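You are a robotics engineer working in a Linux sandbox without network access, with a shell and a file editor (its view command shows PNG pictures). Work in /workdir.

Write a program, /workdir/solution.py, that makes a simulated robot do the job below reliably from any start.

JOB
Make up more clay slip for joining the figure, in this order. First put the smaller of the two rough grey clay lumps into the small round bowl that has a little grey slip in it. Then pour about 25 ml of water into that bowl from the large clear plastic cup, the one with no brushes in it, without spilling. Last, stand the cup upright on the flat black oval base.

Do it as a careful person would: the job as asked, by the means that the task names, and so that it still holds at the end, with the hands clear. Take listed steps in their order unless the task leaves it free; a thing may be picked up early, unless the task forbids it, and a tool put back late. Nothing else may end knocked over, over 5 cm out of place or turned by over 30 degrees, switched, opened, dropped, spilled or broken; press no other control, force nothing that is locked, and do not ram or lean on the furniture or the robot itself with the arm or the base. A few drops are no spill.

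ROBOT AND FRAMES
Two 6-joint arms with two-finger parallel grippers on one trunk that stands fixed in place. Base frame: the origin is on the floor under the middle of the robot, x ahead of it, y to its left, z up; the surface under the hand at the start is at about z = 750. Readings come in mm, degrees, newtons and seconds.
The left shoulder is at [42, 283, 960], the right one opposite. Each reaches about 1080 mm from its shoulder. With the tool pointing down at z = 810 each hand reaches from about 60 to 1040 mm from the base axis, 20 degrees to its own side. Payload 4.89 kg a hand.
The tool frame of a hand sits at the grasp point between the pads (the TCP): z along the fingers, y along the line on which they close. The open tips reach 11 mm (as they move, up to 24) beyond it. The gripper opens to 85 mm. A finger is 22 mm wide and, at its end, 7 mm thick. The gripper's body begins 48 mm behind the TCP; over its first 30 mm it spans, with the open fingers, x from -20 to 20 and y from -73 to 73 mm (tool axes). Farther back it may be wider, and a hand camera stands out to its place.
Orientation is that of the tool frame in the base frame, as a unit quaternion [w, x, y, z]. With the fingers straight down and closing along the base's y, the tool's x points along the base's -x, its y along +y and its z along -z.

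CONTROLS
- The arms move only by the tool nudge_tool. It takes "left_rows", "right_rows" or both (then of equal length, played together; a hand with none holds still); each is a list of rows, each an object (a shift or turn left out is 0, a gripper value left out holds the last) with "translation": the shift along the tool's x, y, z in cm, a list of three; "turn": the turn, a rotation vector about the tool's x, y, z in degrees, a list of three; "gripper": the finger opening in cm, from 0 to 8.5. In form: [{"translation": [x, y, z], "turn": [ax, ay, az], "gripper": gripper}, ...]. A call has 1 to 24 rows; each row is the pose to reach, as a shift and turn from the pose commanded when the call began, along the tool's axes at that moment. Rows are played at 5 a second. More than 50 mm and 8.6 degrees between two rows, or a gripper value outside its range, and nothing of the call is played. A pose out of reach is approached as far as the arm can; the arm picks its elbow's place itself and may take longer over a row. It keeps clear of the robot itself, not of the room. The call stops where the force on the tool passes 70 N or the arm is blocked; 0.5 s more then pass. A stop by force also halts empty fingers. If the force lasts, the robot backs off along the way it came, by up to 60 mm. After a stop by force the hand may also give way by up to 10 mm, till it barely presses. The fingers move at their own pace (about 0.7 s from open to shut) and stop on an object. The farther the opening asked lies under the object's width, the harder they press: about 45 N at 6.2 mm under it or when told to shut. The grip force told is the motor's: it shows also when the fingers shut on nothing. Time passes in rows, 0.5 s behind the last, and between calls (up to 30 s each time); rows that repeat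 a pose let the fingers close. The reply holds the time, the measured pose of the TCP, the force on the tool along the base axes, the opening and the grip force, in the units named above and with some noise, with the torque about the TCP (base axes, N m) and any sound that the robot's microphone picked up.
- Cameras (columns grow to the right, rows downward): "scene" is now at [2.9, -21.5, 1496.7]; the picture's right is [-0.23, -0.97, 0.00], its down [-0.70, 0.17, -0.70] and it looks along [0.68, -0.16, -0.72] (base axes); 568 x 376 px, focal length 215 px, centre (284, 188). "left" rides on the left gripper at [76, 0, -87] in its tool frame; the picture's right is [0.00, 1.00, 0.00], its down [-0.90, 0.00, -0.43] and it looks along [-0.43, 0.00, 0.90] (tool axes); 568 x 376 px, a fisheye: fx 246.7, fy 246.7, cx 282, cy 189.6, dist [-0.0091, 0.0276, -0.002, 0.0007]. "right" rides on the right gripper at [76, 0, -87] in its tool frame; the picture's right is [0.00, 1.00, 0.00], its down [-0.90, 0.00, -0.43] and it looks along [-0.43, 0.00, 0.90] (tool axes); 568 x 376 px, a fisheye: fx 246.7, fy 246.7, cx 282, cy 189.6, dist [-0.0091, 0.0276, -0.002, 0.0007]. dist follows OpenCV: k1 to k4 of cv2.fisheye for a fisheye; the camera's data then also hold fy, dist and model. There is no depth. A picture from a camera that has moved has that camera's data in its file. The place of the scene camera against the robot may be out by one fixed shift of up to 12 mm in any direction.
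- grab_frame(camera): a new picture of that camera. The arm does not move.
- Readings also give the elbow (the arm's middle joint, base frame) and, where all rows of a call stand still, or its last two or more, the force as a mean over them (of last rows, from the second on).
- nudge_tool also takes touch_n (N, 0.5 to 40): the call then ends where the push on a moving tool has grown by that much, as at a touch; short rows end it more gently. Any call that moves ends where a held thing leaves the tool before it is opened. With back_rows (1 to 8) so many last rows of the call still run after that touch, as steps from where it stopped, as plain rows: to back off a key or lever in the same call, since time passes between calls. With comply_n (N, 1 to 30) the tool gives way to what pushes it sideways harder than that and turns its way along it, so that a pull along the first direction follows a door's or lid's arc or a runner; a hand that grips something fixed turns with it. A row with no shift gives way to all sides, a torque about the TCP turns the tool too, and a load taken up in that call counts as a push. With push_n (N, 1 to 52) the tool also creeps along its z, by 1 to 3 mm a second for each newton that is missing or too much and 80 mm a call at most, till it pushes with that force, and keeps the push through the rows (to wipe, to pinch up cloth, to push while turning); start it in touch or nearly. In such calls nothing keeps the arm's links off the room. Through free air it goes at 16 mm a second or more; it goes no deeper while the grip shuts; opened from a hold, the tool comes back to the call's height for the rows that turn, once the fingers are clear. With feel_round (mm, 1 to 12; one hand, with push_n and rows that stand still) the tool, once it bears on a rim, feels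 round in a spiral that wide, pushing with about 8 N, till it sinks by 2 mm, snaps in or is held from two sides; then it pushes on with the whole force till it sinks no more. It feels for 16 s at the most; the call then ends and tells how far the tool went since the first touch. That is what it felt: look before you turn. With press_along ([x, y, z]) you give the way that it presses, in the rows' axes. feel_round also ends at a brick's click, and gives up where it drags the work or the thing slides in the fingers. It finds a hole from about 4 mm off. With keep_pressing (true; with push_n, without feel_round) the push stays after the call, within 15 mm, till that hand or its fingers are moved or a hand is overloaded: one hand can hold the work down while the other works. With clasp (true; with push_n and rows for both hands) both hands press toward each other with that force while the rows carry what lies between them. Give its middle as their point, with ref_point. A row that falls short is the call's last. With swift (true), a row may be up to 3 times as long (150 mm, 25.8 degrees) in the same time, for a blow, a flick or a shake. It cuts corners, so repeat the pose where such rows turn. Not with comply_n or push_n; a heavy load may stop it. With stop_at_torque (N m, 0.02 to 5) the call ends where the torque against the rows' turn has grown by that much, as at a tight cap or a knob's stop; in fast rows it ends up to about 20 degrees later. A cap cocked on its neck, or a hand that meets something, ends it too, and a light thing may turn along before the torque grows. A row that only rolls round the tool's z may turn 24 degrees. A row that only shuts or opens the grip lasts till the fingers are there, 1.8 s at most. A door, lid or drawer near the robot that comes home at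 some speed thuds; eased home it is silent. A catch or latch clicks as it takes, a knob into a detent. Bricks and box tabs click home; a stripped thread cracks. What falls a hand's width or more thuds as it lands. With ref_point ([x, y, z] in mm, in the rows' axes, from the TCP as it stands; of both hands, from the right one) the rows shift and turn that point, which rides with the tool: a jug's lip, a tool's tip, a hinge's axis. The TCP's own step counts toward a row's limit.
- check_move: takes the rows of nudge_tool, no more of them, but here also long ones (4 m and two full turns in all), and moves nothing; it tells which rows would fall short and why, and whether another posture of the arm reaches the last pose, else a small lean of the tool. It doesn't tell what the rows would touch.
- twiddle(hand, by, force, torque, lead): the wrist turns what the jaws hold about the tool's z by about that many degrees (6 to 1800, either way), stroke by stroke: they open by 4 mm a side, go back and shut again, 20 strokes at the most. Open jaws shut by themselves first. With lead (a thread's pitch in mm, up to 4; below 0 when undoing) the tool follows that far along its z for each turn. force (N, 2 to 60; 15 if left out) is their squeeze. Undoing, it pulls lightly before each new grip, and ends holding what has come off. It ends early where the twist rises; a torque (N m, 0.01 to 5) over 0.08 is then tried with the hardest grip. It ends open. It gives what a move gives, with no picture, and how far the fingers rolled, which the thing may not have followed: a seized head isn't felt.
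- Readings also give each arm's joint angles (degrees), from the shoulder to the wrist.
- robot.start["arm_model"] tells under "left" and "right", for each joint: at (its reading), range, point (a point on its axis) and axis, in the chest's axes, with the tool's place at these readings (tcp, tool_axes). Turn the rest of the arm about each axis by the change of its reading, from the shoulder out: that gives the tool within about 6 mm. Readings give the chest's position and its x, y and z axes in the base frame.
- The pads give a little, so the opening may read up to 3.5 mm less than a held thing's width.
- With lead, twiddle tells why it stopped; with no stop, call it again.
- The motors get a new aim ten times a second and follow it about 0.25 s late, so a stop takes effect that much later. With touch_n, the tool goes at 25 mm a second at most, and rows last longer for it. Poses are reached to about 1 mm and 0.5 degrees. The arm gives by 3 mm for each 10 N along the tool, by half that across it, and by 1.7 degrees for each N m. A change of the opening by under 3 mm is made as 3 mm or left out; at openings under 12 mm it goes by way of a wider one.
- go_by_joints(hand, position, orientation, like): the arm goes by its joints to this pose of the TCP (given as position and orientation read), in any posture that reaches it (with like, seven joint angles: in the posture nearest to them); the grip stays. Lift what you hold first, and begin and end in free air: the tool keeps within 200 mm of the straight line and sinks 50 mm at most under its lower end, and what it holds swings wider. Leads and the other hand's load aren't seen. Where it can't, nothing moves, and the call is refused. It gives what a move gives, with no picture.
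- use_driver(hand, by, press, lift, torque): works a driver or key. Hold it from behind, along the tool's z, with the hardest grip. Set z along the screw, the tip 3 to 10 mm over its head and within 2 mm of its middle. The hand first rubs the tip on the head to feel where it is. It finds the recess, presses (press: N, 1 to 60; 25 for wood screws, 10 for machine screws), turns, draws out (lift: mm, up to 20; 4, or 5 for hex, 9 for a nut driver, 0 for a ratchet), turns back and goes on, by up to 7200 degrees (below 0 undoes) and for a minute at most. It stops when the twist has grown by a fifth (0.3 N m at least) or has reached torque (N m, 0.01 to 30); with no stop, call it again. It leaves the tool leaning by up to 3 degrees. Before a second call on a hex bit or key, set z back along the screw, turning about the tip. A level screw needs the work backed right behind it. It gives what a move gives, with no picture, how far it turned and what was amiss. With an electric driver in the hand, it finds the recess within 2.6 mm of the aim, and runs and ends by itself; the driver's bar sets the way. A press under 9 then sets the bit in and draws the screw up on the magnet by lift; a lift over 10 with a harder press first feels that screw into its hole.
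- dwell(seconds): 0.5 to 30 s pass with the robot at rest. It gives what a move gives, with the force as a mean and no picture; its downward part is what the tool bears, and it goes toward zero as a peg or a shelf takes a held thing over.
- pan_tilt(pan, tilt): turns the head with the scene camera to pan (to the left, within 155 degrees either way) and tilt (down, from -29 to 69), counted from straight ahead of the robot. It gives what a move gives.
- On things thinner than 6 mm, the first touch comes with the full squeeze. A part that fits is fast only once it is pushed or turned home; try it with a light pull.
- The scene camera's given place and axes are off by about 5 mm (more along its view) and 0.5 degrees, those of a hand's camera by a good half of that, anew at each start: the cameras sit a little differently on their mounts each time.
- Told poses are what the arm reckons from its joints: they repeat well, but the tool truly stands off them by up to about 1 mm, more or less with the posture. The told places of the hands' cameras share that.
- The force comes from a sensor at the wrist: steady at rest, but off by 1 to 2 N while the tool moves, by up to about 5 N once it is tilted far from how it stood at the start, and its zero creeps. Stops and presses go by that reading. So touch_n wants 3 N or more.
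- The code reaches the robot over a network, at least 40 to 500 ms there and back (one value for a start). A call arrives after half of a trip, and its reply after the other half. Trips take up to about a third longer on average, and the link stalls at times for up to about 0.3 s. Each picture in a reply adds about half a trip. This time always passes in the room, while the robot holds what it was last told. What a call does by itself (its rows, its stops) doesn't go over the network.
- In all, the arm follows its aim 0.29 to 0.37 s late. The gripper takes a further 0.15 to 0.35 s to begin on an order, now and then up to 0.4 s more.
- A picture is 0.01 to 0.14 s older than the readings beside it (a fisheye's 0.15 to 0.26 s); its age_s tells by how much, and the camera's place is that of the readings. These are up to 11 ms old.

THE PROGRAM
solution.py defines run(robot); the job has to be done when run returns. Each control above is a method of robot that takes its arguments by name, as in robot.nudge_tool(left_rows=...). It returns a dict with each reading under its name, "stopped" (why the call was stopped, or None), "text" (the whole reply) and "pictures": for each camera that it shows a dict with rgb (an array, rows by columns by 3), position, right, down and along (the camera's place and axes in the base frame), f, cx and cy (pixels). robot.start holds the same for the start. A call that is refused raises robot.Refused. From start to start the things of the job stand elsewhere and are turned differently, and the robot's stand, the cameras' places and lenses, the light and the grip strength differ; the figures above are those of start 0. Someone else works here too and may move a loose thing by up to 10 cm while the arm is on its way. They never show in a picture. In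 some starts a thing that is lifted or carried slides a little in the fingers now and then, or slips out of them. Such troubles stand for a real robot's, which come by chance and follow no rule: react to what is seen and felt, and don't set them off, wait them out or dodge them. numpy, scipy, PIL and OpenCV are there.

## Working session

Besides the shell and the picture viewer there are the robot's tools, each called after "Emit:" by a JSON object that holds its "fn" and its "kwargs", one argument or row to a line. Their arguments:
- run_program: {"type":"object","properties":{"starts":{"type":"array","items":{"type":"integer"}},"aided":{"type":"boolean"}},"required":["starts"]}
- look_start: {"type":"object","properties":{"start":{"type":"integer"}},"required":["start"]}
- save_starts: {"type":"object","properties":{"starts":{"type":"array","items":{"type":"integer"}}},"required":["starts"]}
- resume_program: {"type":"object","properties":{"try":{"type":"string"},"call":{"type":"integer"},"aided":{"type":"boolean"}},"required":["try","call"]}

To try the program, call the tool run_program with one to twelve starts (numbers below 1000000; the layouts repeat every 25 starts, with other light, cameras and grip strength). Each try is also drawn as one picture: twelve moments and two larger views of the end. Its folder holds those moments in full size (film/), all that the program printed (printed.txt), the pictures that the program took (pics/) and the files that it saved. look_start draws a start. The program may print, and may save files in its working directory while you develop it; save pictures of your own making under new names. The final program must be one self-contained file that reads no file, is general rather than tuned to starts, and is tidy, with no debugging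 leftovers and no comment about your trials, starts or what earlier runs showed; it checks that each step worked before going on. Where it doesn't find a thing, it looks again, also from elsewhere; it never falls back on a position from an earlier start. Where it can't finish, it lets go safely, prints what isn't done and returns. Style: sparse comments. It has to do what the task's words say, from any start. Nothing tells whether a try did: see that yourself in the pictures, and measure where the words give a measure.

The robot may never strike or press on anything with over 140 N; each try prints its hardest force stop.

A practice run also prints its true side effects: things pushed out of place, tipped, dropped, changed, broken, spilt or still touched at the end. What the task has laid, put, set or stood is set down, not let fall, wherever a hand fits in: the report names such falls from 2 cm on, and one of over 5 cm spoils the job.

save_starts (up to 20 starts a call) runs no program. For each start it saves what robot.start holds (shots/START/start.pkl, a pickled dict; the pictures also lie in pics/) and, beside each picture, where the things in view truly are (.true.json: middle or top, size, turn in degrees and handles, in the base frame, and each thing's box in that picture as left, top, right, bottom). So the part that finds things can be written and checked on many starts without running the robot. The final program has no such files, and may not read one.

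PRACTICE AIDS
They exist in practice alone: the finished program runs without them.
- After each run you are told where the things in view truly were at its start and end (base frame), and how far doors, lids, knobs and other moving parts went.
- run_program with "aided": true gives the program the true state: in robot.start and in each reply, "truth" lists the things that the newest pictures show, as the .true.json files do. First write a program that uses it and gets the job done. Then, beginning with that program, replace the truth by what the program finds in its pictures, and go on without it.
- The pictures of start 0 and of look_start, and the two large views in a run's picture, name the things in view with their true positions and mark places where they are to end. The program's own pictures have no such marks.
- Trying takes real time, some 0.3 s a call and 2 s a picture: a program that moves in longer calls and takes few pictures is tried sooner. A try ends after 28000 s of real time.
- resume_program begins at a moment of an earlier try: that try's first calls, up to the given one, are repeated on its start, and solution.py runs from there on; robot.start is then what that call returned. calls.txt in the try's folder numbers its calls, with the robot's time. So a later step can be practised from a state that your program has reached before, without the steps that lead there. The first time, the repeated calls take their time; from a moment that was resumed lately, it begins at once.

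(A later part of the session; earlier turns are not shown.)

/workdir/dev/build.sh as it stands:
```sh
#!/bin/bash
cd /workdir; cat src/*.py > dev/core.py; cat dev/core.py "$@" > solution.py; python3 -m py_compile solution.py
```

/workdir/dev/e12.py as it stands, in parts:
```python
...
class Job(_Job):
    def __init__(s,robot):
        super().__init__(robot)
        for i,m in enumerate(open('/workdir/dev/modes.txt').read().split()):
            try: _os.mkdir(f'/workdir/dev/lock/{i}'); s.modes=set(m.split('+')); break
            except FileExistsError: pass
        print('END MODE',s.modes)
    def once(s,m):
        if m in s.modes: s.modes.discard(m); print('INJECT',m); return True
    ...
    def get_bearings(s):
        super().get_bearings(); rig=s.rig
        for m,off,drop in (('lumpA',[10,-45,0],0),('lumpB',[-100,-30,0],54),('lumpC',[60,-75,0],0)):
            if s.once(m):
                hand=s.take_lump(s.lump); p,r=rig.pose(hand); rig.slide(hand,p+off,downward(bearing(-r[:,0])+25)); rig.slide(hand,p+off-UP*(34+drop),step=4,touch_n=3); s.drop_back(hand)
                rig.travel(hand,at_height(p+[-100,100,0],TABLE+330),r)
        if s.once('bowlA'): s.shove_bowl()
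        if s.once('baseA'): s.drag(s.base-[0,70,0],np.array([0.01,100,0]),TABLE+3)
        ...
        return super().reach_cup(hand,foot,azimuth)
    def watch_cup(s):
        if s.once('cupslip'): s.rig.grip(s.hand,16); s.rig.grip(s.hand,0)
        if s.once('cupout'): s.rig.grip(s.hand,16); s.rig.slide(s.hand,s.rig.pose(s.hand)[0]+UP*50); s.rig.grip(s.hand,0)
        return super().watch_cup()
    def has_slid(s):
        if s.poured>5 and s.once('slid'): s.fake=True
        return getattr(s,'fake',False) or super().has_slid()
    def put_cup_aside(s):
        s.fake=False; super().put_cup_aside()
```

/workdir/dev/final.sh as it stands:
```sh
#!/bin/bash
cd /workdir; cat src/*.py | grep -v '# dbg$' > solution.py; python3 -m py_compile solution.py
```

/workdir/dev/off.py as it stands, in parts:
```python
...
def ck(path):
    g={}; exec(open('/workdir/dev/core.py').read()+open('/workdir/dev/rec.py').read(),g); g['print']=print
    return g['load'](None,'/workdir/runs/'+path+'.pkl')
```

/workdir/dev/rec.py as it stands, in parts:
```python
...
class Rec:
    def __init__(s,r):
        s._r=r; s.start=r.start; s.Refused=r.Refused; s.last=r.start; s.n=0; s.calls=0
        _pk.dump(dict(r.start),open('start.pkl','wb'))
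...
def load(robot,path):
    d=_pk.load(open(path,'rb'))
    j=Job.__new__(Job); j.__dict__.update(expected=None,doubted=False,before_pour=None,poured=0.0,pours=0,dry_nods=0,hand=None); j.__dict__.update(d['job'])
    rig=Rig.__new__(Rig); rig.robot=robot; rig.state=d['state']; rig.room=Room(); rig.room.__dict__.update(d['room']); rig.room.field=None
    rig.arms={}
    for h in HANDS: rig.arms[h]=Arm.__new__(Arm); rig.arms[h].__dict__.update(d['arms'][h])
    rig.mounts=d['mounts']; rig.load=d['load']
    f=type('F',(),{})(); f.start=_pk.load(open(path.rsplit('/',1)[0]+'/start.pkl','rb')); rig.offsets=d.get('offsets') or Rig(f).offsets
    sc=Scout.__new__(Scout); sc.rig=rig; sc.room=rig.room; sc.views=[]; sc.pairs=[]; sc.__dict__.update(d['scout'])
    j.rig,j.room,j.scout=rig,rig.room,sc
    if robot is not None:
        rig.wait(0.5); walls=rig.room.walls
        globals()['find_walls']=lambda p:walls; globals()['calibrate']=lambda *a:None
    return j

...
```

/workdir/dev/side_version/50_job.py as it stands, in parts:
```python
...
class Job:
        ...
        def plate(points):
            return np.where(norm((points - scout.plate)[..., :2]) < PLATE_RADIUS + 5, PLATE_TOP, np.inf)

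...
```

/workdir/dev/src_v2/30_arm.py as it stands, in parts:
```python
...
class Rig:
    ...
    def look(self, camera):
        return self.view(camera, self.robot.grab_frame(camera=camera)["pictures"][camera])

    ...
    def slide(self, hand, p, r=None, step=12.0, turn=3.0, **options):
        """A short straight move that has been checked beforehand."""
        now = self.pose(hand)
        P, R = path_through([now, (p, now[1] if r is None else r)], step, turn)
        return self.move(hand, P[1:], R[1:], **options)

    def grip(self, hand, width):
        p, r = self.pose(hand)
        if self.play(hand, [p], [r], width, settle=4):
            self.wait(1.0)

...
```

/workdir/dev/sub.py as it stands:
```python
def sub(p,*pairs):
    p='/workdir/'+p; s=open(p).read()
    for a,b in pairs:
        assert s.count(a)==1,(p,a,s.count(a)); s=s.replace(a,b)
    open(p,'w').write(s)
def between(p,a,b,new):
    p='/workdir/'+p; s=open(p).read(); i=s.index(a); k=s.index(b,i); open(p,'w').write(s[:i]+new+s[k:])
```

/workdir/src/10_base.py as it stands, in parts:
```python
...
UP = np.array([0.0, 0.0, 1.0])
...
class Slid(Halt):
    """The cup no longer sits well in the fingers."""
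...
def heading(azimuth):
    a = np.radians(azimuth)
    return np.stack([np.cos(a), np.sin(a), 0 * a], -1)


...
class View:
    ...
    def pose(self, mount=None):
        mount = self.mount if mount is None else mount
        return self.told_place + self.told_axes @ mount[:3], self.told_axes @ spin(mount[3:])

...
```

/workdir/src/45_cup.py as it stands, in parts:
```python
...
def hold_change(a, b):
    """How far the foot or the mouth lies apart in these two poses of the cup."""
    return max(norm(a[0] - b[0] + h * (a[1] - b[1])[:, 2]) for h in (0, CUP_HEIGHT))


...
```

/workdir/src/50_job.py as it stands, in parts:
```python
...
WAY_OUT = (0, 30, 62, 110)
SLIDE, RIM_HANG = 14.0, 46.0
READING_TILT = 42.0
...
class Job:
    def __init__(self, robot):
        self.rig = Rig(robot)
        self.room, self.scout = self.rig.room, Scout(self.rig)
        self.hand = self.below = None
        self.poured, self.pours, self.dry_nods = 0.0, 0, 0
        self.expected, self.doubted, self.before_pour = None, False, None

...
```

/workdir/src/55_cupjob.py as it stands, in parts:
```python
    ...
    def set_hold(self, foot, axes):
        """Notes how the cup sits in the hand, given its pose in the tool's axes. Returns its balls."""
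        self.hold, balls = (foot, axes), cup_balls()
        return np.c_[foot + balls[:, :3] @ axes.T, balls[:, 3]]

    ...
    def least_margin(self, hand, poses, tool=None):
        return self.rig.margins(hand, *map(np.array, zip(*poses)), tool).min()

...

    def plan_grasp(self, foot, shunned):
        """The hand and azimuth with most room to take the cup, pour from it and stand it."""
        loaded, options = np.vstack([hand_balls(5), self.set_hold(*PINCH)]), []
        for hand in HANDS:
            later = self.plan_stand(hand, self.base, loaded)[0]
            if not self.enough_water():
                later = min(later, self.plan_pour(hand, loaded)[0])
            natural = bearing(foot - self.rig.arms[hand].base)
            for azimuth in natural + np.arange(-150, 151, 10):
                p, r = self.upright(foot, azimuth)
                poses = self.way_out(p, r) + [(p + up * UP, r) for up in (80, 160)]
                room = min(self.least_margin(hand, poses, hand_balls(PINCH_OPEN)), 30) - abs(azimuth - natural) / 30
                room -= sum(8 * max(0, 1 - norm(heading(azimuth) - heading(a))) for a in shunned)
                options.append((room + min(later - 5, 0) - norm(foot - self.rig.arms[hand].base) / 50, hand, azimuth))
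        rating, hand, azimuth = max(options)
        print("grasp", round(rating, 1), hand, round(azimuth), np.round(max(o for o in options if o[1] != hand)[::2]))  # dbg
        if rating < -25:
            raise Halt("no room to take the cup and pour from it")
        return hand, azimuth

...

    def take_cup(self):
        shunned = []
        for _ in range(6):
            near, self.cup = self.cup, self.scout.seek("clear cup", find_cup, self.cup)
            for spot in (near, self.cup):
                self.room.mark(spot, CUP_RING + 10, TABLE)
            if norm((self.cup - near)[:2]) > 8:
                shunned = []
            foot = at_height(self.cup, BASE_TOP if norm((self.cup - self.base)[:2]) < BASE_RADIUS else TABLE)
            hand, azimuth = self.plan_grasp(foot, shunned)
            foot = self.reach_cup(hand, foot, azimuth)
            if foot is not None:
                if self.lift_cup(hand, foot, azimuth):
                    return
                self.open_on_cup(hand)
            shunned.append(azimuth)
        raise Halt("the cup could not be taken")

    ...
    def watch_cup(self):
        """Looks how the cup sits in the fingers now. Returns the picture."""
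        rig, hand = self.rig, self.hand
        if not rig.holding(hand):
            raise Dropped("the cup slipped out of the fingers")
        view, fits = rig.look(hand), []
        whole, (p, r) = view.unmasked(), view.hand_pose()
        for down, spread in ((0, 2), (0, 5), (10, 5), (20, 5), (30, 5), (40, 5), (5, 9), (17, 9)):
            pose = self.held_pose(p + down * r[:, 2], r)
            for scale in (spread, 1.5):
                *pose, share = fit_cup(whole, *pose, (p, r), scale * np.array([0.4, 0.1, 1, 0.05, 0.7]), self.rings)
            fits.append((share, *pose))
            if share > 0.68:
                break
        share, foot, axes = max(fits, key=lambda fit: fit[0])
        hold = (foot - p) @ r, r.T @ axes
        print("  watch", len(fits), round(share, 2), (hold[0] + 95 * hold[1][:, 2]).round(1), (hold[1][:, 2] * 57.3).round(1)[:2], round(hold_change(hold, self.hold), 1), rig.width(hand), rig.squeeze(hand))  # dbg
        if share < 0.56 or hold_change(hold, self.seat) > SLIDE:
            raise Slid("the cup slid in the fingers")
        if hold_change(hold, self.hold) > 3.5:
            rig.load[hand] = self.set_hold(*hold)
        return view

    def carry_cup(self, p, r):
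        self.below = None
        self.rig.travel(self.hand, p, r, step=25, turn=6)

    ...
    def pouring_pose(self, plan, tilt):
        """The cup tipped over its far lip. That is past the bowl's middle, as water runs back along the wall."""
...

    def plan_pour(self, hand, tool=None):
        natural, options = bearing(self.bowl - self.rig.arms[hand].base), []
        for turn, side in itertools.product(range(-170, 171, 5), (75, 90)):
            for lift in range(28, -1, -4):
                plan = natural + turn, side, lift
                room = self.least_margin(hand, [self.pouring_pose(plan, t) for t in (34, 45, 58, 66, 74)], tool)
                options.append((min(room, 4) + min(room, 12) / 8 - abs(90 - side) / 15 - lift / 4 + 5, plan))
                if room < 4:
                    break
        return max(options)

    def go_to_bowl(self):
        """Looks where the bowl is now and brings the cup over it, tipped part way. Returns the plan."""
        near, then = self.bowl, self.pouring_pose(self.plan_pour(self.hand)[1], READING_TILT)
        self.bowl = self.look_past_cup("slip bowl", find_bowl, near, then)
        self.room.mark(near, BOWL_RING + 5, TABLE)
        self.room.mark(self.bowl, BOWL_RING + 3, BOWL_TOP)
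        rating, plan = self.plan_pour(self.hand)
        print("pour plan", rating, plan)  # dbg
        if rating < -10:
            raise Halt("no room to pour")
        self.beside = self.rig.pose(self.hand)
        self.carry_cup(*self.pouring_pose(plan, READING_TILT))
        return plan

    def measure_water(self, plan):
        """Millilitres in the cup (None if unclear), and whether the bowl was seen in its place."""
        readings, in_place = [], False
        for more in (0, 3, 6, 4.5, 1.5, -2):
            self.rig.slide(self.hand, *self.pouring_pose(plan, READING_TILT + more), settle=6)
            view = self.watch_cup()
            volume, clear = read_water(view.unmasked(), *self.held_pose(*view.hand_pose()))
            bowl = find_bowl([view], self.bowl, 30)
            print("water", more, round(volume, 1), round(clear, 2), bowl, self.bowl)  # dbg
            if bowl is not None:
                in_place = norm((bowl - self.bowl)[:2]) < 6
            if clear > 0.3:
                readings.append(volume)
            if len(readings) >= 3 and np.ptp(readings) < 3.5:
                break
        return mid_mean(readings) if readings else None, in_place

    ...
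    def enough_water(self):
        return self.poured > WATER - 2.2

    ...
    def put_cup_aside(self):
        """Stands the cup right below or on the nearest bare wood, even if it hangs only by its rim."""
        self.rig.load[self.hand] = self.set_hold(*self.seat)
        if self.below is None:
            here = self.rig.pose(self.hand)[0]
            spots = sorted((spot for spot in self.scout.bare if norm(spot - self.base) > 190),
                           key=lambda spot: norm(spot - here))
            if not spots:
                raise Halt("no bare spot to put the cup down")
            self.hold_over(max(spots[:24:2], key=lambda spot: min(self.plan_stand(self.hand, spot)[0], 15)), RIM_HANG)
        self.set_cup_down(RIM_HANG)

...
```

```bash
cd /workdir; cat > /tmp/ed.py <<'EOF'
from sub import *
sub('src/55_cupjob.py',
('''        if share < 0.56 or hold_change(hold, self.seat) > SLIDE:
            raise Slid("the cup slid in the fingers")
        if hold_change(hold, self.hold) > 3.5:
            rig.load[hand] = self.set_hold(*hold)
''','''        if share >= 0.56 and hold_change(hold, self.hold) > 3.5:
            rig.load[hand] = self.set_hold(*hold)
        if share < 0.56 or hold_change(self.hold, self.seat) > SLIDE:
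            raise Slid("the cup slid in the fingers")
'''),
('''        self.rig.load[self.hand] = self.set_hold(*self.seat)
''','''        foot, axes = self.hold
        self.rig.load[self.hand] = self.set_hold(foot + axes[:, 2] * ((self.seat[0] - foot) @ axes[:, 2]), axes)
'''),
("def plan_grasp(self, foot, shunned):","def plan_grasp(self, foot):"),
("heading(a))) for a in shunned)","heading(a))) for a in self.tried)"),
('''    def take_cup(self):
        shunned = []
''','''    def take_cup(self):
'''),
('''                shunned = []
''','''                self.tried = []
'''),
('''self.plan_grasp(foot, shunned)
''','''self.plan_grasp(foot)
            self.tried.append(azimuth)
'''),
('''            shunned.append(azimuth)
''',''),
)
sub('src/50_job.py',("        self.hand = self.below = None\n","        self.hand, self.below, self.tried = None, None, []\n"))
sub('dev/rec.py',("dry_nods=0,hand=None)","dry_nods=0,hand=None,below=None,tried=[])"))
s=open('dev/e12.py').read()
s=s[:s.index("    def watch_cup(s):")]+'''    def watch_cup(s):
        import sys; who=sys._getframe(1).f_code.co_name; rig=s.rig
        if getattr(s,'blind',None) not in (None,who): return rig.look(s.hand)
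        s.blind=None
        if s.once('cupslip'): rig.grip(s.hand,16); rig.grip(s.hand,0)
        if s.once('cupout'): rig.grip(s.hand,16); rig.slide(s.hand,rig.pose(s.hand)[0]+UP*50); rig.grip(s.hand,0)
        for m,until,up in (('rimA','lift_cup',21),('rimB','look_past_cup',19),('rimE','measure_water',8)):
            if s.once(m):
                p,r=rig.pose(s.hand); rig.slide(s.hand,p-UP*19); rig.grip(s.hand,16); rig.slide(s.hand,p-UP*19-(19+up)*r[:,2]); rig.grip(s.hand,0); s.blind=until; return rig.look(s.hand)
        if who=='measure_water' and s.pours>0 and s.once('slidC'): raise Slid('fake')
        if who=='stand_cup' and s.once('slidD'): raise Slid('fake')
        if who=='look_past_cup' and s.enough_water() and s.once('slidF'): raise Slid('fake')
        return super().watch_cup()
'''
open('dev/e12.py','w').write(s)
EOF
PYTHONPATH=dev python3 /tmp/ed.py && bash dev/build.sh dev/rec.py && sed -n 78,100p src/55_cupjob.py
```

```text
        rig.slide(hand, p + UP * 20, r, step=4)
        self.watch_cup()
        rig.slide(hand, p + UP * 150, r)
        self.watch_cup()
        return True

    def take_cup(self):
        for _ in range(6):
            near, self.cup = self.cup, self.scout.seek("clear cup", find_cup, self.cup)
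            for spot in (near, self.cup):
                self.room.mark(spot, CUP_RING + 10, TABLE)
            if norm((self.cup - near)[:2]) > 8:
                self.tried = []
            foot = at_height(self.cup, BASE_TOP if norm((self.cup - self.base)[:2]) < BASE_RADIUS else TABLE)
            hand, azimuth = self.plan_grasp(foot)
            self.tried.append(azimuth)
            foot = self.reach_cup(hand, foot, azimuth)
            if foot is not None:
                if self.lift_cup(hand, foot, azimuth):
                    return
                self.open_on_cup(hand)
        raise Halt("the cup could not be taken")
```

```bash
cd /workdir; cat > /tmp/ed.py <<'EOF'
from sub import *
sub('dev/e12.py',('''    def __init__(s,robot):
        super().__init__(robot)
        for i,m''','''    def pick(s):
        s.modes=set()
        if s.scout.plate[1]<-400: return
        for i,m'''),("super().get_bearings(); rig=s.rig","super().get_bearings(); rig=s.rig; s.pick()"))
EOF
PYTHONPATH=dev python3 /tmp/ed.py; echo "rimA+slidD rimB+slidF rimE slidC cupslip+slidC" > dev/modes.txt; rm -rf dev/lock; mkdir dev/lock; bash dev/build.sh dev/rec.py dev/e12.py; tail -30 solution.py | head -5
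```

```text
    def put_lump_in_bowl(s):
        super().put_lump_in_bowl()
        if s.once('bowlB'): s.shove_bowl()
    def carry_lump(s,hand):
        rig=s.rig
```

Emit:
{"fn": "run_program", "kwargs": {
  "starts": [2011,14,17,18,21,24]
}}

```text
start 2011: the program ran to its end; ended at 251 s after 134 calls; force stops 0; side effects: none; picture: runs/051_start2011/film.png
truly, at the start (base frame, mm): small clay lump middle [498.0, -891.0, 820.0]; slip bowl middle [615.0, -719.0, 770.0], turned -135.0 degrees; clear water cup middle [447.0, -1151.0, 804.0], turned 173.0 degrees; black oval base middle [65.0, -886.0, 754.0], turned 148.0 degrees; clay-crusted tub middle [725.0, -618.0, 812.0], turned -95.0 degrees; cream plastic smoother middle [645.0, -659.0, 751.0], turned -51.0 degrees; blue paint tube middle [686.0, -725.0, 761.0], turned -81.0 degrees; big clay lump middle [608.0, -880.0, 821.0]
truly, at the end (base frame, mm): small clay lump middle [616.0, -718.0, 764.0]; slip bowl middle [615.0, -719.0, 770.0], turned -135.0 degrees; clear water cup middle [63.0, -886.0, 813.0], turned -111.0 degrees; black oval base middle [65.0, -886.0, 754.0], turned 148.0 degrees; spray button middle [349.0, -1043.0, 876.0], slid to -0.0 (shut 0.0, open 6.0); clay rabbit charm middle [227.0, -1186.0, 809.0], turned -163.0 degrees; small spray bottle middle [349.0, -1043.0, 807.0], turned -135.0 degrees; paint-stained tissue middle [290.0, -1108.0, 751.0], its own corners [[213.0, -1043.0, 750.0], [190.0, -1116.0, 751.0], [367.0, -1172.0, 751.0], [390.0, -1100.0, 751.0]], 100% lying open; clay cat charm middle [238.0, -1233.0, 809.0], turned -130.0 degrees; grey tissue middle [289.0, -1127.0, 750.0], its own corners [[191.0, -1071.0, 750.0],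 [181.0, -1159.0, 750.0], [388.0, -1183.0, 750.0], [398.0, -1096.0, 750.0]], 100% lying open; paint-stained foam tray middle [148.0, -1297.0, 821.0], turned -139.0 degrees; white drying plate middle [203.0, -1273.0, 802.0], turned -135.0 degrees; grey plastic dish middle [203.0, -1273.0, 780.0], turned -135.0 degrees; blue plastic dish middle [203.0, -1273.0, 772.0], turned -135.0 degrees
truly, parts that move: turntable plate turns from 0 (shut) to 360 (open) degrees: -0 at the start, -0.2 to 0.1 on the way, -0.2 at the end; spray button slides from 0 (shut) to 6 (open) mm: -0 at the start, -0 to -0 on the way, -0 at the end
Done: the lump and 25 ml of water are in the bowl, the cup is on the base.

start 14: the program ran to its end; ended at 392 s after 190 calls; force stops 0; side effects: none; picture: runs/051_start14/film.png
truly, at the start (base frame, mm): small clay lump middle [682.0, 22.0, 820.0]; slip bowl middle [643.0, 226.0, 770.0], turned -90.0 degrees; clear water cup middle [584.0, -214.0, 804.0], turned 17.0 degrees; black oval base middle [455.0, -37.0, 754.0], turned -137.0 degrees; spray button middle [685.0, -191.0, 876.0], slid to -0.0 (shut 0.0, open 6.0); small spray bottle middle [685.0, -191.0, 807.0], turned -90.0 degrees; clay rabbit charm middle [699.0, -378.0, 809.0], turned -118.0 degrees; small split ring middle [663.0, -408.0, 799.0], turned -90.0 degrees; clay cat charm middle [740.0, -404.0, 809.0], turned -85.0 degrees; clay-crusted tub middle [650.0, 376.0, 812.0], turned -50.0 degrees; paint-stained tissue middle [688.0, -278.0, 751.0], its own corners [[588.0, -287.0, 750.0], [623.0, -355.0, 751.0], [788.0, -270.0, 751.0], [754.0, -202.0, 751.0]], 100% lying open; grey tissue middle [702.0, -293.0, 750.0], its own corners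 [[593.0, -323.0, 750.0], [647.0, -392.0, 750.0], [811.0, -263.0, 750.0], [756.0, -194.0, 750.0]], 100% lying open; white pen middle [520.0, -183.0, 754.0], turned 108.0 degrees; clay bear charm middle [792.0, -405.0, 808.0], turned -77.0 degrees; pink smoothing stick middle [669.0, -105.0, 752.0], turned -149.0 degrees; cream plastic smoother middle [622.0, 290.0, 751.0], turned -6.0 degrees
truly, at the end (base frame, mm): small clay lump middle [643.0, 227.0, 764.0]; slip bowl middle [643.0, 226.0, 770.0], turned -90.0 degrees; clear water cup middle [455.0, -36.0, 813.0], turned 93.0 degrees; black oval base middle [455.0, -37.0, 754.0], turned -137.0 degrees; spray button middle [685.0, -191.0, 876.0], slid to -0.0 (shut 0.0, open 6.0); white pen middle [520.0, -183.0, 754.0], turned 108.0 degrees; turntable plate middle [736.0, 65.0, 804.0], turned to -0.6 degrees (shut 0.0, open 360.0); pink smoothing stick middle [669.0, -105.0, 752.0], turned -149.0 degrees; small spray bottle middle [685.0, -191.0, 807.0], turned -90.0 degrees; big clay lump middle [753.0, 107.0, 821.0]; blue hook tool middle [741.0, -106.0, 754.0], turned -127.0 degrees; pink-tipped stick middle [716.0, 213.0, 754.0], turned -31.0 degrees; toothpick middle [622.0, 269.0, 751.0], turned -29.0 degrees; grey wooden stick middle [725.0, 222.0, 754.0], turned -26.0 degrees; paint-stained tissue middle [688.0, -278.0, 751.0], its own corners [[588.0, -287.0, 750.0], [623.0, -355.0, 751.0], [788.0, -270.0, 751.0], [754.0, -202.0, 751.0]], 100% lying open; cream plastic smoother middle [622.0, 290.0, 751.0], turned -6.0 degrees
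truly, parts that move: spray button slides from 0 (shut) to 6 (open) mm: -0 at the start, -0 to -0 on the way, -0 at the end; turntable plate turns from 0 (shut) to 360 (open) degrees: -0 at the start, -0.6 to -0 on the way, -0.6 at the end
END MODE {'rimB', 'slidF'}
STOP slid
STOP slid
Done: the lump and 25 ml of water are in the bowl, the cup is on the base.

start 17: the program ran to its end; ended at 406 s after 197 calls; force stops 0; side effects: none; picture: runs/051_start17/film.png
truly, at the start (base frame, mm): small clay lump middle [632.0, 22.0, 820.0]; slip bowl middle [593.0, 227.0, 770.0], turned -90.0 degrees; clear water cup middle [780.0, -198.0, 804.0], turned -142.0 degrees; black oval base middle [479.0, -289.0, 754.0], turned -94.0 degrees; spray button middle [635.0, -191.0, 876.0], slid to -0.0 (shut 0.0, open 6.0); small spray bottle middle [635.0, -191.0, 807.0], turned -90.0 degrees; clay-crusted tub middle [600.0, 376.0, 812.0], turned -50.0 degrees; big clay lump middle [702.0, 107.0, 821.0]; cream plastic smoother middle [572.0, 290.0, 751.0], turned -6.0 degrees; blue paint tube middle [648.0, 272.0, 761.0], turned -36.0 degrees; turntable plate middle [686.0, 65.0, 804.0], turned to -0.0 degrees (shut 0.0, open 360.0); pink-tipped stick middle [666.0, 213.0, 754.0], turned -31.0 degrees; grey wooden stick middle [675.0, 222.0, 754.0], turned -26.0 degrees; blue ball tool middle [646.0, 329.0, 756.0], turned 176.0 degrees; pink smoothing stick middle [619.0, -104.0, 752.0], turned -149.0 degrees; lid middle [657.0, 364.0, 764.0], turned -16.0 degrees
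truly, at the end (base frame, mm): small clay lump middle [597.0, 228.0, 764.0]; slip bowl middle [593.0, 227.0, 770.0], turned -90.0 degrees; clear water cup middle [484.0, -289.0, 813.0], turned 174.0 degrees; black oval base middle [479.0, -289.0, 754.0], turned -94.0 degrees; spray button middle [635.0, -191.0, 876.0], slid to -0.0 (shut 0.0, open 6.0); clay rabbit charm middle [649.0, -378.0, 809.0], turned -118.0 degrees; small split ring middle [613.0, -408.0, 799.0], turned -90.0 degrees; small spray bottle middle [635.0, -191.0, 807.0], turned -90.0 degrees; clay cat charm middle [690.0, -404.0, 809.0], turned -85.0 degrees; paint-stained tissue middle [638.0, -278.0, 751.0], its own corners [[538.0, -287.0, 750.0], [573.0, -355.0, 751.0], [739.0, -269.0, 751.0], [704.0, -202.0, 751.0]], 100% lying open; grey tissue middle [652.0, -293.0, 750.0], its own corners [[543.0, -322.0, 750.0], [597.0, -392.0, 750.0], [761.0, -263.0, 750.0], [706.0, -194.0, 750.0]], 100% lying open; clay bear charm middle [742.0, -405.0, 808.0], turned -77.0 degrees; white drying plate middle [694.0, -457.0, 802.0], turned -90.0 degrees; paint-stained foam tray middle [672.0, -512.0, 821.0], turned -94.0 degrees; grey plastic dish middle [694.0, -457.0, 780.0], turned -90.0 degrees; blue plastic dish middle [694.0, -457.0, 772.0], turned -90.0 degrees
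truly, parts that move: spray button slides from 0 (shut) to 6 (open) mm: -0 at the start, -0 to -0 on the way, -0 at the end; turntable plate turns from 0 (shut) to 360 (open) degrees: -0 at the start, -0 to 0.3 on the way, 0.1 at the end
END MODE {'slidC', 'cupslip'}
STOP slid
STOP slid
Done: the lump and 28 ml of water are in the bowl, the cup is on the base.

start 18: the program ran to its end; ended at 358 s after 164 calls; force stops 0; side effects: none; picture: runs/051_start18/film.png
truly, at the start (base frame, mm): small clay lump middle [682.0, 22.0, 820.0]; slip bowl middle [643.0, 226.0, 770.0], turned -90.0 degrees; clear water cup middle [830.0, -198.0, 804.0], turned -142.0 degrees; black oval base middle [532.0, -123.0, 754.0], turned -143.0 degrees; spray button middle [685.0, -191.0, 876.0], slid to -0.0 (shut 0.0, open 6.0); clay-crusted tub middle [650.0, 376.0, 812.0], turned -50.0 degrees; clay rabbit charm middle [699.0, -378.0, 809.0], turned -118.0 degrees; small spray bottle middle [685.0, -191.0, 807.0], turned -90.0 degrees; small split ring middle [663.0, -408.0, 799.0], turned -90.0 degrees; clay cat charm middle [740.0, -404.0, 809.0], turned -85.0 degrees; paint-stained tissue middle [688.0, -278.0, 751.0], its own corners [[588.0, -287.0, 750.0], [623.0, -355.0, 751.0], [788.0, -270.0, 751.0], [754.0, -202.0, 751.0]], 100% lying open; clay bear charm middle [792.0, -405.0, 808.0], turned -77.0 degrees; grey tissue middle [702.0, -293.0, 750.0], its own corners [[593.0, -323.0, 750.0], [647.0, -392.0, 750.0], [811.0, -263.0, 750.0], [756.0, -194.0, 750.0]], 100% lying open; cream plastic smoother middle [622.0, 290.0, 751.0], turned -6.0 degrees; lid middle [708.0, 364.0, 764.0], turned -16.0 degrees; white drying plate middle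 [744.0, -457.0, 802.0], turned -90.0 degrees
truly, at the end (base frame, mm): small clay lump middle [643.0, 225.0, 764.0]; slip bowl middle [643.0, 226.0, 770.0], turned -90.0 degrees; clear water cup middle [531.0, -123.0, 813.0], turned -149.0 degrees; black oval base middle [532.0, -123.0, 754.0], turned -143.0 degrees; spray button middle [685.0, -191.0, 876.0], slid to -0.0 (shut 0.0, open 6.0); small spray bottle middle [685.0, -191.0, 807.0], turned -90.0 degrees; pink smoothing stick middle [669.0, -105.0, 752.0], turned -149.0 degrees; blue hook tool middle [741.0, -106.0, 754.0], turned -127.0 degrees; turntable plate middle [736.0, 65.0, 804.0], turned to 0.3 degrees (shut 0.0, open 360.0); paint-stained tissue middle [688.0, -278.0, 751.0], its own corners [[588.0, -287.0, 750.0], [623.0, -355.0, 751.0], [788.0, -270.0, 751.0], [754.0, -202.0, 751.0]], 100% lying open; big clay lump middle [752.0, 107.0, 821.0]; grey tissue middle [702.0, -293.0, 750.0], its own corners [[593.0, -323.0, 750.0], [647.0, -392.0, 750.0], [811.0, -263.0, 750.0], [756.0, -194.0, 750.0]], 100% lying open; clay rabbit charm middle [699.0, -378.0, 809.0], turned -118.0 degrees; lid middle [905.0, -172.0, 822.0], turned -162.0 degrees; small split ring middle [663.0, -408.0, 799.0], turned -90.0 degrees; clay cat charm middle [740.0, -404.0, 809.0], turned -85.0 degrees
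truly, parts that move: spray button slides from 0 (shut) to 6 (open) mm: -0 at the start, -0 to -0 on the way, -0 at the end; turntable plate turns from 0 (shut) to 360 (open) degrees: -0 at the start, -0 to 0.4 on the way, 0.3 at the end
END MODE {'slidC'}
STOP slid
Done: the lump and 26 ml of water are in the bowl, the cup is on the base.

start 21: the program ran to its end; ended at 354 s after 176 calls; force stops 0; side effects: toothpick was pushed out of place; picture: runs/051_start21/film.png
truly, at the start (base frame, mm): small clay lump middle [682.0, 72.0, 820.0]; slip bowl middle [643.0, 276.0, 770.0], turned -90.0 degrees; clear water cup middle [830.0, -148.0, 804.0], turned -142.0 degrees; black oval base middle [499.0, 73.0, 754.0], turned -95.0 degrees; spray button middle [685.0, -141.0, 876.0], slid to -0.0 (shut 0.0, open 6.0); clay-crusted tub middle [650.0, 426.0, 812.0], turned -50.0 degrees; small spray bottle middle [685.0, -141.0, 807.0], turned -90.0 degrees; cream plastic smoother middle [622.0, 340.0, 751.0], turned -6.0 degrees; pink smoothing stick middle [669.0, -55.0, 752.0], turned -149.0 degrees; blue paint tube middle [698.0, 322.0, 761.0], turned -36.0 degrees; blue ball tool middle [696.0, 379.0, 756.0], turned 176.0 degrees; lid middle [708.0, 414.0, 764.0], turned -16.0 degrees; pink-tipped stick middle [716.0, 263.0, 754.0], turned -31.0 degrees; paint-stained tissue middle [688.0, -228.0, 751.0], its own corners [[588.0, -237.0, 750.0], [623.0, -305.0, 751.0], [788.0, -220.0, 751.0], [754.0, -152.0, 751.0]], 100% lying open; grey wooden stick middle [725.0, 272.0, 754.0], turned -26.0 degrees; big clay lump middle [752.0, 157.0, 821.0]
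truly, at the end (base frame, mm): small clay lump middle [661.0, 289.0, 764.0]; slip bowl middle [657.0, 289.0, 770.0], turned -95.0 degrees; clear water cup middle [499.0, 73.0, 813.0], turned -172.0 degrees; black oval base middle [499.0, 73.0, 754.0], turned -95.0 degrees; spray button middle [685.0, -141.0, 876.0], slid to -0.0 (shut 0.0, open 6.0); pink smoothing stick middle [669.0, -55.0, 752.0], turned -149.0 degrees; small spray bottle middle [685.0, -141.0, 807.0], turned -90.0 degrees; turntable plate middle [736.0, 115.0, 804.0], turned to -0.1 degrees (shut 0.0, open 360.0); big clay lump middle [752.0, 157.0, 821.0]; blue hook tool middle [741.0, -56.0, 754.0], turned -127.0 degrees; paint-stained tissue middle [688.0, -228.0, 751.0], its own corners [[588.0, -237.0, 750.0], [623.0, -305.0, 751.0], [788.0, -220.0, 751.0], [754.0, -152.0, 751.0]], 100% lying open; grey tissue middle [702.0, -243.0, 750.0], its own corners [[593.0, -273.0, 750.0], [647.0, -342.0, 750.0], [811.0, -213.0, 750.0], [756.0, -144.0, 750.0]], 100% lying open; clay rabbit charm middle [699.0, -328.0, 809.0], turned -118.0 degrees; cream plastic smoother middle [622.0, 340.0, 751.0], turned -6.0 degrees; blue paint tube middle [700.0, 324.0, 761.0], turned -37.0 degrees; small split ring middle [663.0, -358.0, 799.0], turned -90.0 degrees
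truly, parts that move: spray button slides from 0 (shut) to 6 (open) mm: -0 at the start, -0 to -0 on the way, -0 at the end; turntable plate turns from 0 (shut) to 360 (open) degrees: -0 at the start, -0.1 to 0.1 on the way, -0.1 at the end
END MODE {'rimE'}
STOP slid
Done: the lump and 23 ml of water are in the bowl, the cup is on the base.

start 24: the program ran to its end; ended at 425 s after 204 calls; force stops 0; side effects: none; picture: runs/051_start24/film.png
truly, at the start (base frame, mm): small clay lump middle [632.0, 22.0, 820.0]; slip bowl middle [593.0, 227.0, 770.0], turned -90.0 degrees; clear water cup middle [780.0, -198.0, 804.0], turned -142.0 degrees; black oval base middle [374.0, 103.0, 754.0], turned 102.0 degrees; spray button middle [635.0, -191.0, 876.0], slid to -0.0 (shut 0.0, open 6.0); clay-crusted tub middle [600.0, 376.0, 812.0], turned -50.0 degrees; cream plastic smoother middle [572.0, 290.0, 751.0], turned -6.0 degrees; lid middle [657.0, 364.0, 764.0], turned -16.0 degrees; small spray bottle middle [635.0, -191.0, 807.0], turned -90.0 degrees; yellow paint pot middle [662.0, 386.0, 764.0], turned -16.0 degrees; blue ball tool middle [646.0, 329.0, 756.0], turned 176.0 degrees; blue paint tube middle [648.0, 272.0, 761.0], turned -36.0 degrees; lid middle [776.0, 427.0, 835.0], turned -50.0 degrees; lid middle [721.0, 503.0, 831.0], turned -90.0 degrees; pink-tipped stick middle [666.0, 213.0, 754.0], turned -31.0 degrees; grey wooden stick middle [675.0, 222.0, 754.0], turned -26.0 degrees
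truly, at the end (base frame, mm): small clay lump middle [590.0, 226.0, 764.0]; slip bowl middle [593.0, 227.0, 770.0], turned -90.0 degrees; clear water cup middle [373.0, 103.0, 813.0], turned 12.0 degrees; black oval base middle [374.0, 103.0, 754.0], turned 102.0 degrees; spray button middle [635.0, -191.0, 876.0], slid to -0.0 (shut 0.0, open 6.0); turntable plate middle [686.0, 65.0, 804.0], turned to 0.1 degrees (shut 0.0, open 360.0); big clay lump middle [702.0, 107.0, 821.0]; pink smoothing stick middle [619.0, -104.0, 752.0], turned -149.0 degrees; small spray bottle middle [635.0, -191.0, 807.0], turned -90.0 degrees; cream plastic smoother middle [572.0, 290.0, 751.0], turned -6.0 degrees; clay rabbit charm middle [649.0, -378.0, 809.0], turned -118.0 degrees; blue hook tool middle [691.0, -106.0, 754.0], turned -127.0 degrees; grey wooden stick middle [675.0, 222.0, 754.0], turned -26.0 degrees; blue paint tube middle [648.0, 272.0, 761.0], turned -36.0 degrees; clay-crusted tub middle [600.0, 376.0, 812.0], turned -50.0 degrees
truly, parts that move: spray button slides from 0 (shut) to 6 (open) mm: -0 at the start, -0 to -0 on the way, -0 at the end; turntable plate turns from 0 (shut) to 360 (open) degrees: -0 at the start, -0 to 0.1 on the way, 0.1 at the end
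END MODE {'slidD', 'rimA'}
STOP slid
STOP slid
Done: the lump and 25 ml of water are in the bowl, the cup is on the base.
```

```bash
cd /workdir/runs; for s in 2011 21 24 14; do echo == $s; sed -n '/checkpoint b/,$p' 051_start$s/log.txt | grep -v "^[0-9]* water\|^[0-9]* reach [32]\|^[0-9]* tilt" | cut -c1-150 | awk 'BEGIN{w=0} /watch/{w++; if(w>4 && $3==1) next} !/watch/{if($2=="pinch") w=0} {print}' | head -48; done
```

```text
== 2011
107 checkpoint b 54
117 grasp 12.9 right -62 [-180.  -76.]
129 standing 100.66 0.65
132 reach 0 False [-0.13 -0.25 -0.11] 0.76
135 pinch 6.1 20.2
137   watch 1 0.74 [ 0.3 40.3 -4. ] [0.  7.8] 0.6 6.1 19.6
140   watch 1 0.75 [ 0.3 40.2 -3.5] [-0.4  7.8] 1.0 6.1 20.1
140 checkpoint c 76
148   watch 1 0.8 [-0.1 40.2 -3.5] [-0.3  7.8] 0.4 6.1 19.2
148 past slip bowl [ 615.09 -718.18  790.  ] [ 614.42 -718.02  790.  ]
148 pour plan 6.87 ((81.73648679950188), 90, 12)
154   watch 1 0.79 [-0.  40.2 -3.4] [-0.2  7.8] 0.3 6.1 19.8
159 pour left 95.9 poured 0.0
183 pour left 81.0 poured 14.9
201 pour left 75.6 poured 20.3
220 pour left 71.4 poured 24.5
224 checkpoint d 118
228 past oval base [  65.58 -885.08  759.  ] [  64.78 -884.92  759.  ]
228 stand [  64.78 -884.92  759.  ] 24.84 15.58
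236 down True [ 0.21 -0.53  0.88] [0.2, 0.7, 0.3] 19.0
251 end [  64.78 -884.92  759.  ] [  62.81 -885.61  867.51] [  64.38 -885.24  759.  ]
251 Done: the lump and 25 ml of water are in the bowl, the cup is on the base.
== 21
112 checkpoint b 53
122 grasp 13.1 right 19 [-86. -36.]
135 standing 87.46 0.62
139 reach 0 False [0.31 0.24 0.94] 0.82
142 pinch 6.4 44.3
145 INJECT rimE
156 checkpoint c 79
166 past slip bowl [642.75 276.66 790.  ] [642.46 275.87 790.  ]
166 pour plan 6.84 ((130.07847546451046), 90, 12)
172   watch 8 0.65 [ 4.  43.6  7.4] [1.9 9.7] 12.8 5.1 41.9
175   watch 4 0.75 [-1.2 40.9 32.6] [-0.4 11.1] 26.0 5.1 42.2
175 STOP slid
175 stand [502. 304. 750.] 22.69 58.61
193 down True [ 0.03 -0.41 33.93] [-0.3, -0.4, -0.2] 42.2
215 grasp 19.8 left -15 [13. 58.]
228 standing 89.73 0.68
232 reach 0 False [-0.08  0.14  0.74] 0.87
235 pinch 6.4 44.9
237   watch 1 0.83 [ 0.  40.1 -2.9] [-0.   7.8] 0.0 6.4 44.2
241   watch 1 0.73 [ 0.  40.1 -2.9] [-0.   7.8] 0.0 6.4 44.4
241 checkpoint c 117
245   watch 1 0.81 [ 0.1 39.9 -3.1] [-0.   7.8] 0.4 6.4 44.8
245 past slip bowl [642.46 275.87 790.  ] [657.65 289.24 790.  ]
245 pour plan 6.88 ((-57.33376547265368), 90, 12)
251   watch 1 0.71 [ 0.1 39.9 -3. ] [-0.1  7.8] 0.3 6.4 44.9
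266 pour left 82.9 poured 0.0
301 pour left 66.8 poured 16.1
322 pour left 60.0 poured 22.9
326 checkpoint d 160
329 past oval base [499.    73.57 759.  ] [499.64  73.18 759.  ]
329 stand [499.64  73.18 759.  ] 24.89 -83.27
338 down True [ 0.76 -0.33  0.32] [-0.1, 0.3, 1.2] 44.0
354 end [499.64  73.18 759.  ] [499.67  73.   867.07] [499.08  72.93 759.  ]
354 Done: the lump and 23 ml of water are in the bowl, the cup is on the base.
== 24
114 checkpoint b 53
126 grasp 14.3 right 17 [ -74. -131.]
139 standing 98.01 0.56
143 reach 0 False [0.17 0.25 0.7 ] 0.84
146 pinch 5.9 19.6
149 INJECT rimA
160   watch 8 0.62 [-0.3 39.8 49.5] [4.6 7.7] 52.9 5.3 18.8
160 STOP slid
168 down True [-0.38 -0.3  48.68] [-0.2, -0.5, 0.6] 18.7
184 grasp 14.4 right 16 [-86. -41.]
198 standing 99.51 0.53
202 reach 0 False [0.21 0.3  0.47] 0.81
205 pinch 5.6 19.3
207   watch 1 0.73 [-0.1 40.3 -3.9] [0.2 7.8] 0.4 5.6 20.2
211   watch 8 0.65 [-0.1 40.2 -3.9] [-0.   7.7] 0.2 5.6 19.9
211 checkpoint c 105
222   watch 1 0.75 [-0.2 40.3 -4.1] [-0.9  7.8] 1.3 5.6 20.0
222 past slip bowl [592.82 226.59 790.  ] [592.61 227.35 790.  ]
222 pour plan 6.86 ((125.55396031490814), 90, 12)
227   watch 1 0.76 [-0.1 40.2 -4.1] [-0.1  7.8] 0.2 5.6 19.4
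234 pour left 92.8 poured 0.0
260 pour left 81.1 poured 11.7
281 pour left 77.4 poured 15.3
302 pour left 72.6 poured 20.2
324 pour left 67.3 poured 25.4
328 checkpoint d 157
331 past oval base [373.95 103.05 759.  ] [373.62 103.53 759.  ]
331 stand [373.62 103.53 759.  ] 24.8 134.08
334 INJECT slidD
334 STOP slid
346 down True [ 0.33 -0.27 -0.26] [-0.3, 0.1, 1.1] 19.7
369 grasp 20.2 left -45 [16. 79.]
383 standing 72.87 0.66
387 reach 0 False [0.15 0.05 0.6 ] 0.82
390 pinch 5.6 19.9
392   watch 1 0.71 [-0.1 40.3 -4.5] [1.  7.8] 1.8 5.6 19.1
396   watch 1 0.7 [-0.  40.4 -4. ] [0.1 7.8] 0.3 5.6 18.9
399   watch 8 0.64 [ 0.2 40.3 -4.1] [-0.2  7.8] 0.6 5.6 19.6
399 past oval base [373.62 103.53 759.  ] [373.65 102.65 759.  ]
399 stand [373.65 102.65 759.  ] 24.82 -15.34
403   watch 1 0.75 [ 0.  40.4 -4.4] [1.2 7.8] 2.0 5.6 19.8
409 down True [-0.3   0.35  0.33] [-0.5, -0.6, 0.5] 20.5
424 end [373.65 102.65 759.  ] [372.75 102.26 867.41] [373.66 102.59 759.  ]
424 Done: the lump and 25 ml of water are in the bowl, the cup is on the base.
== 14
110 checkpoint b 53
121 grasp 18.0 right 22 [ 13. -50.]
135 standing 108.16 0.63
139 reach 0 False [-0.03  0.04  0.35] 0.88
141 pinch 6.0 21.4
144 INJECT rimB
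155 checkpoint c 79
165   watch 8 0.65 [ 1.4 37.2 40.9] [3.9 9.1] 44.2 4.8 19.7
165 STOP slid
165 stand [524. 188. 750.] 24.82 142.65
176 down True [-0.1   0.3  44.94] [0.1, -0.6, 0.2] 19.7
198 grasp 18.1 left -36 [ 11. 133.]
212 standing 108.4 0.66
216 reach 0 False [-0.17  0.01  0.92] 0.79
218 pinch 5.6 20.4
220   watch 1 0.74 [ 0.  40.3 -3.6] [-0.2  7.8] 0.4 5.6 20.4
224   watch 1 0.72 [-0.1 39.9 -4.2] [0.1 7.8] 0.6 5.6 20.1
224 checkpoint c 111
228   watch 1 0.78 [-0.1 39.8 -4.2] [0.2 7.8] 0.8 5.6 20.5
228 past slip bowl [642.56 227.06 790.  ] [642.72 226.35 790.  ]
228 pour plan 6.83 ((-138.39457497346058), 90, 12)
236   watch 1 0.74 [-0.4 40.1 -3.7] [0.2 7.8] 0.8 5.6 20.7
242 pour left 101.7 poured 0.0
267 pour left 80.7 poured 21.0
287 pour left 77.0 poured 24.7
293 checkpoint d 142
297 INJECT slidF
297 STOP slid
297 stand [ 464. -232.  750.] 24.94 -118.23
317 down True [-0.19 -0.53  0.23] [-0.8, 0.1, 0.7] 20.2
337 grasp 18.2 right 85 [ 13. -98.]
350 standing 390.2 0.37
354 reach 0 False [-0.   -0.12  0.59] 0.79
357 pinch 5.2 20.6
360   watch 1 0.72 [-0.  40.3 -2.9] [0.1 7.7] 0.4 5.2 20.0
363   watch 1 0.72 [-0.  40.3 -3.1] [0.2 7.7] 0.5 5.2 20.0
366   watch 1 0.81 [ 0.  40.3 -2.8] [-0.1  7.7] 0.6 5.2 20.3
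366 past oval base [454.01 -35.97 759.  ] [453.53 -36.76 759.  ]
366 stand [453.53 -36.76 759.  ] 24.97 119.24
369   watch 1 0.8 [-0.1 40.4 -2.8] [-0.1  7.8] 0.5 5.2 20.4
375 down True [ 0.21  0.53 -0.28] [-0.1, -0.9, 1.3] 20.6
391 end [453.53 -36.76 759.  ] [453.7  -34.9  867.45] [453.73 -36.06 759.  ]
391 Done: the lump and 25 ml of water are in the bowl, the cup is on the base.
```

```bash
cd /workdir; cat > /tmp/ed.py <<'EOF'
from sub import *
sub('src/50_job.py',("SLIDE, RIM_HANG = 14.0, 46.0","SLIDE, RIM_HANG = 14.0, 50.0"))
sub('src/55_cupjob.py',
('''    def plan_pour(self, hand, tool=None):
''','''    def above_bowl(self, plan):
        """The cup tipped part way, high enough to clear the bowl even if it has slid."""
        p, r = self.pouring_pose(plan, READING_TILT)
        return p + RIM_HANG * UP, r

    def plan_pour(self, hand, tool=None):
'''),
('''                room = self.least_margin(hand, [self.pouring_pose(plan, t) for t in (34, 45, 58, 66, 74)], tool)
''','''                poses = [self.above_bowl(plan)] + [self.pouring_pose(plan, t) for t in (34, 45, 58, 66, 74)]
                room = self.least_margin(hand, poses, tool)
'''),
('''        self.carry_cup(*self.pouring_pose(plan, READING_TILT))
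        return plan
''','''        self.carry_cup(*self.above_bowl(plan))
        self.watch_cup()
        return plan
'''),
('''            self.rig.slide(self.hand, *self.pouring_pose(plan, READING_TILT + more), settle=6)
''','''            self.rig.slide(self.hand, *self.pouring_pose(plan, READING_TILT + more), step=8, settle=6)
'''))
EOF
PYTHONPATH=dev python3 /tmp/ed.py && bash dev/final.sh && cp solution.py dev/final_v3.py; awk 'length>120' solution.py; python3 -m pyflakes solution.py 2>/dev/null; grep -n "dbg\|pickle\|open(" solution.py; wc -l solution.py
```

```text
1604 solution.py
```

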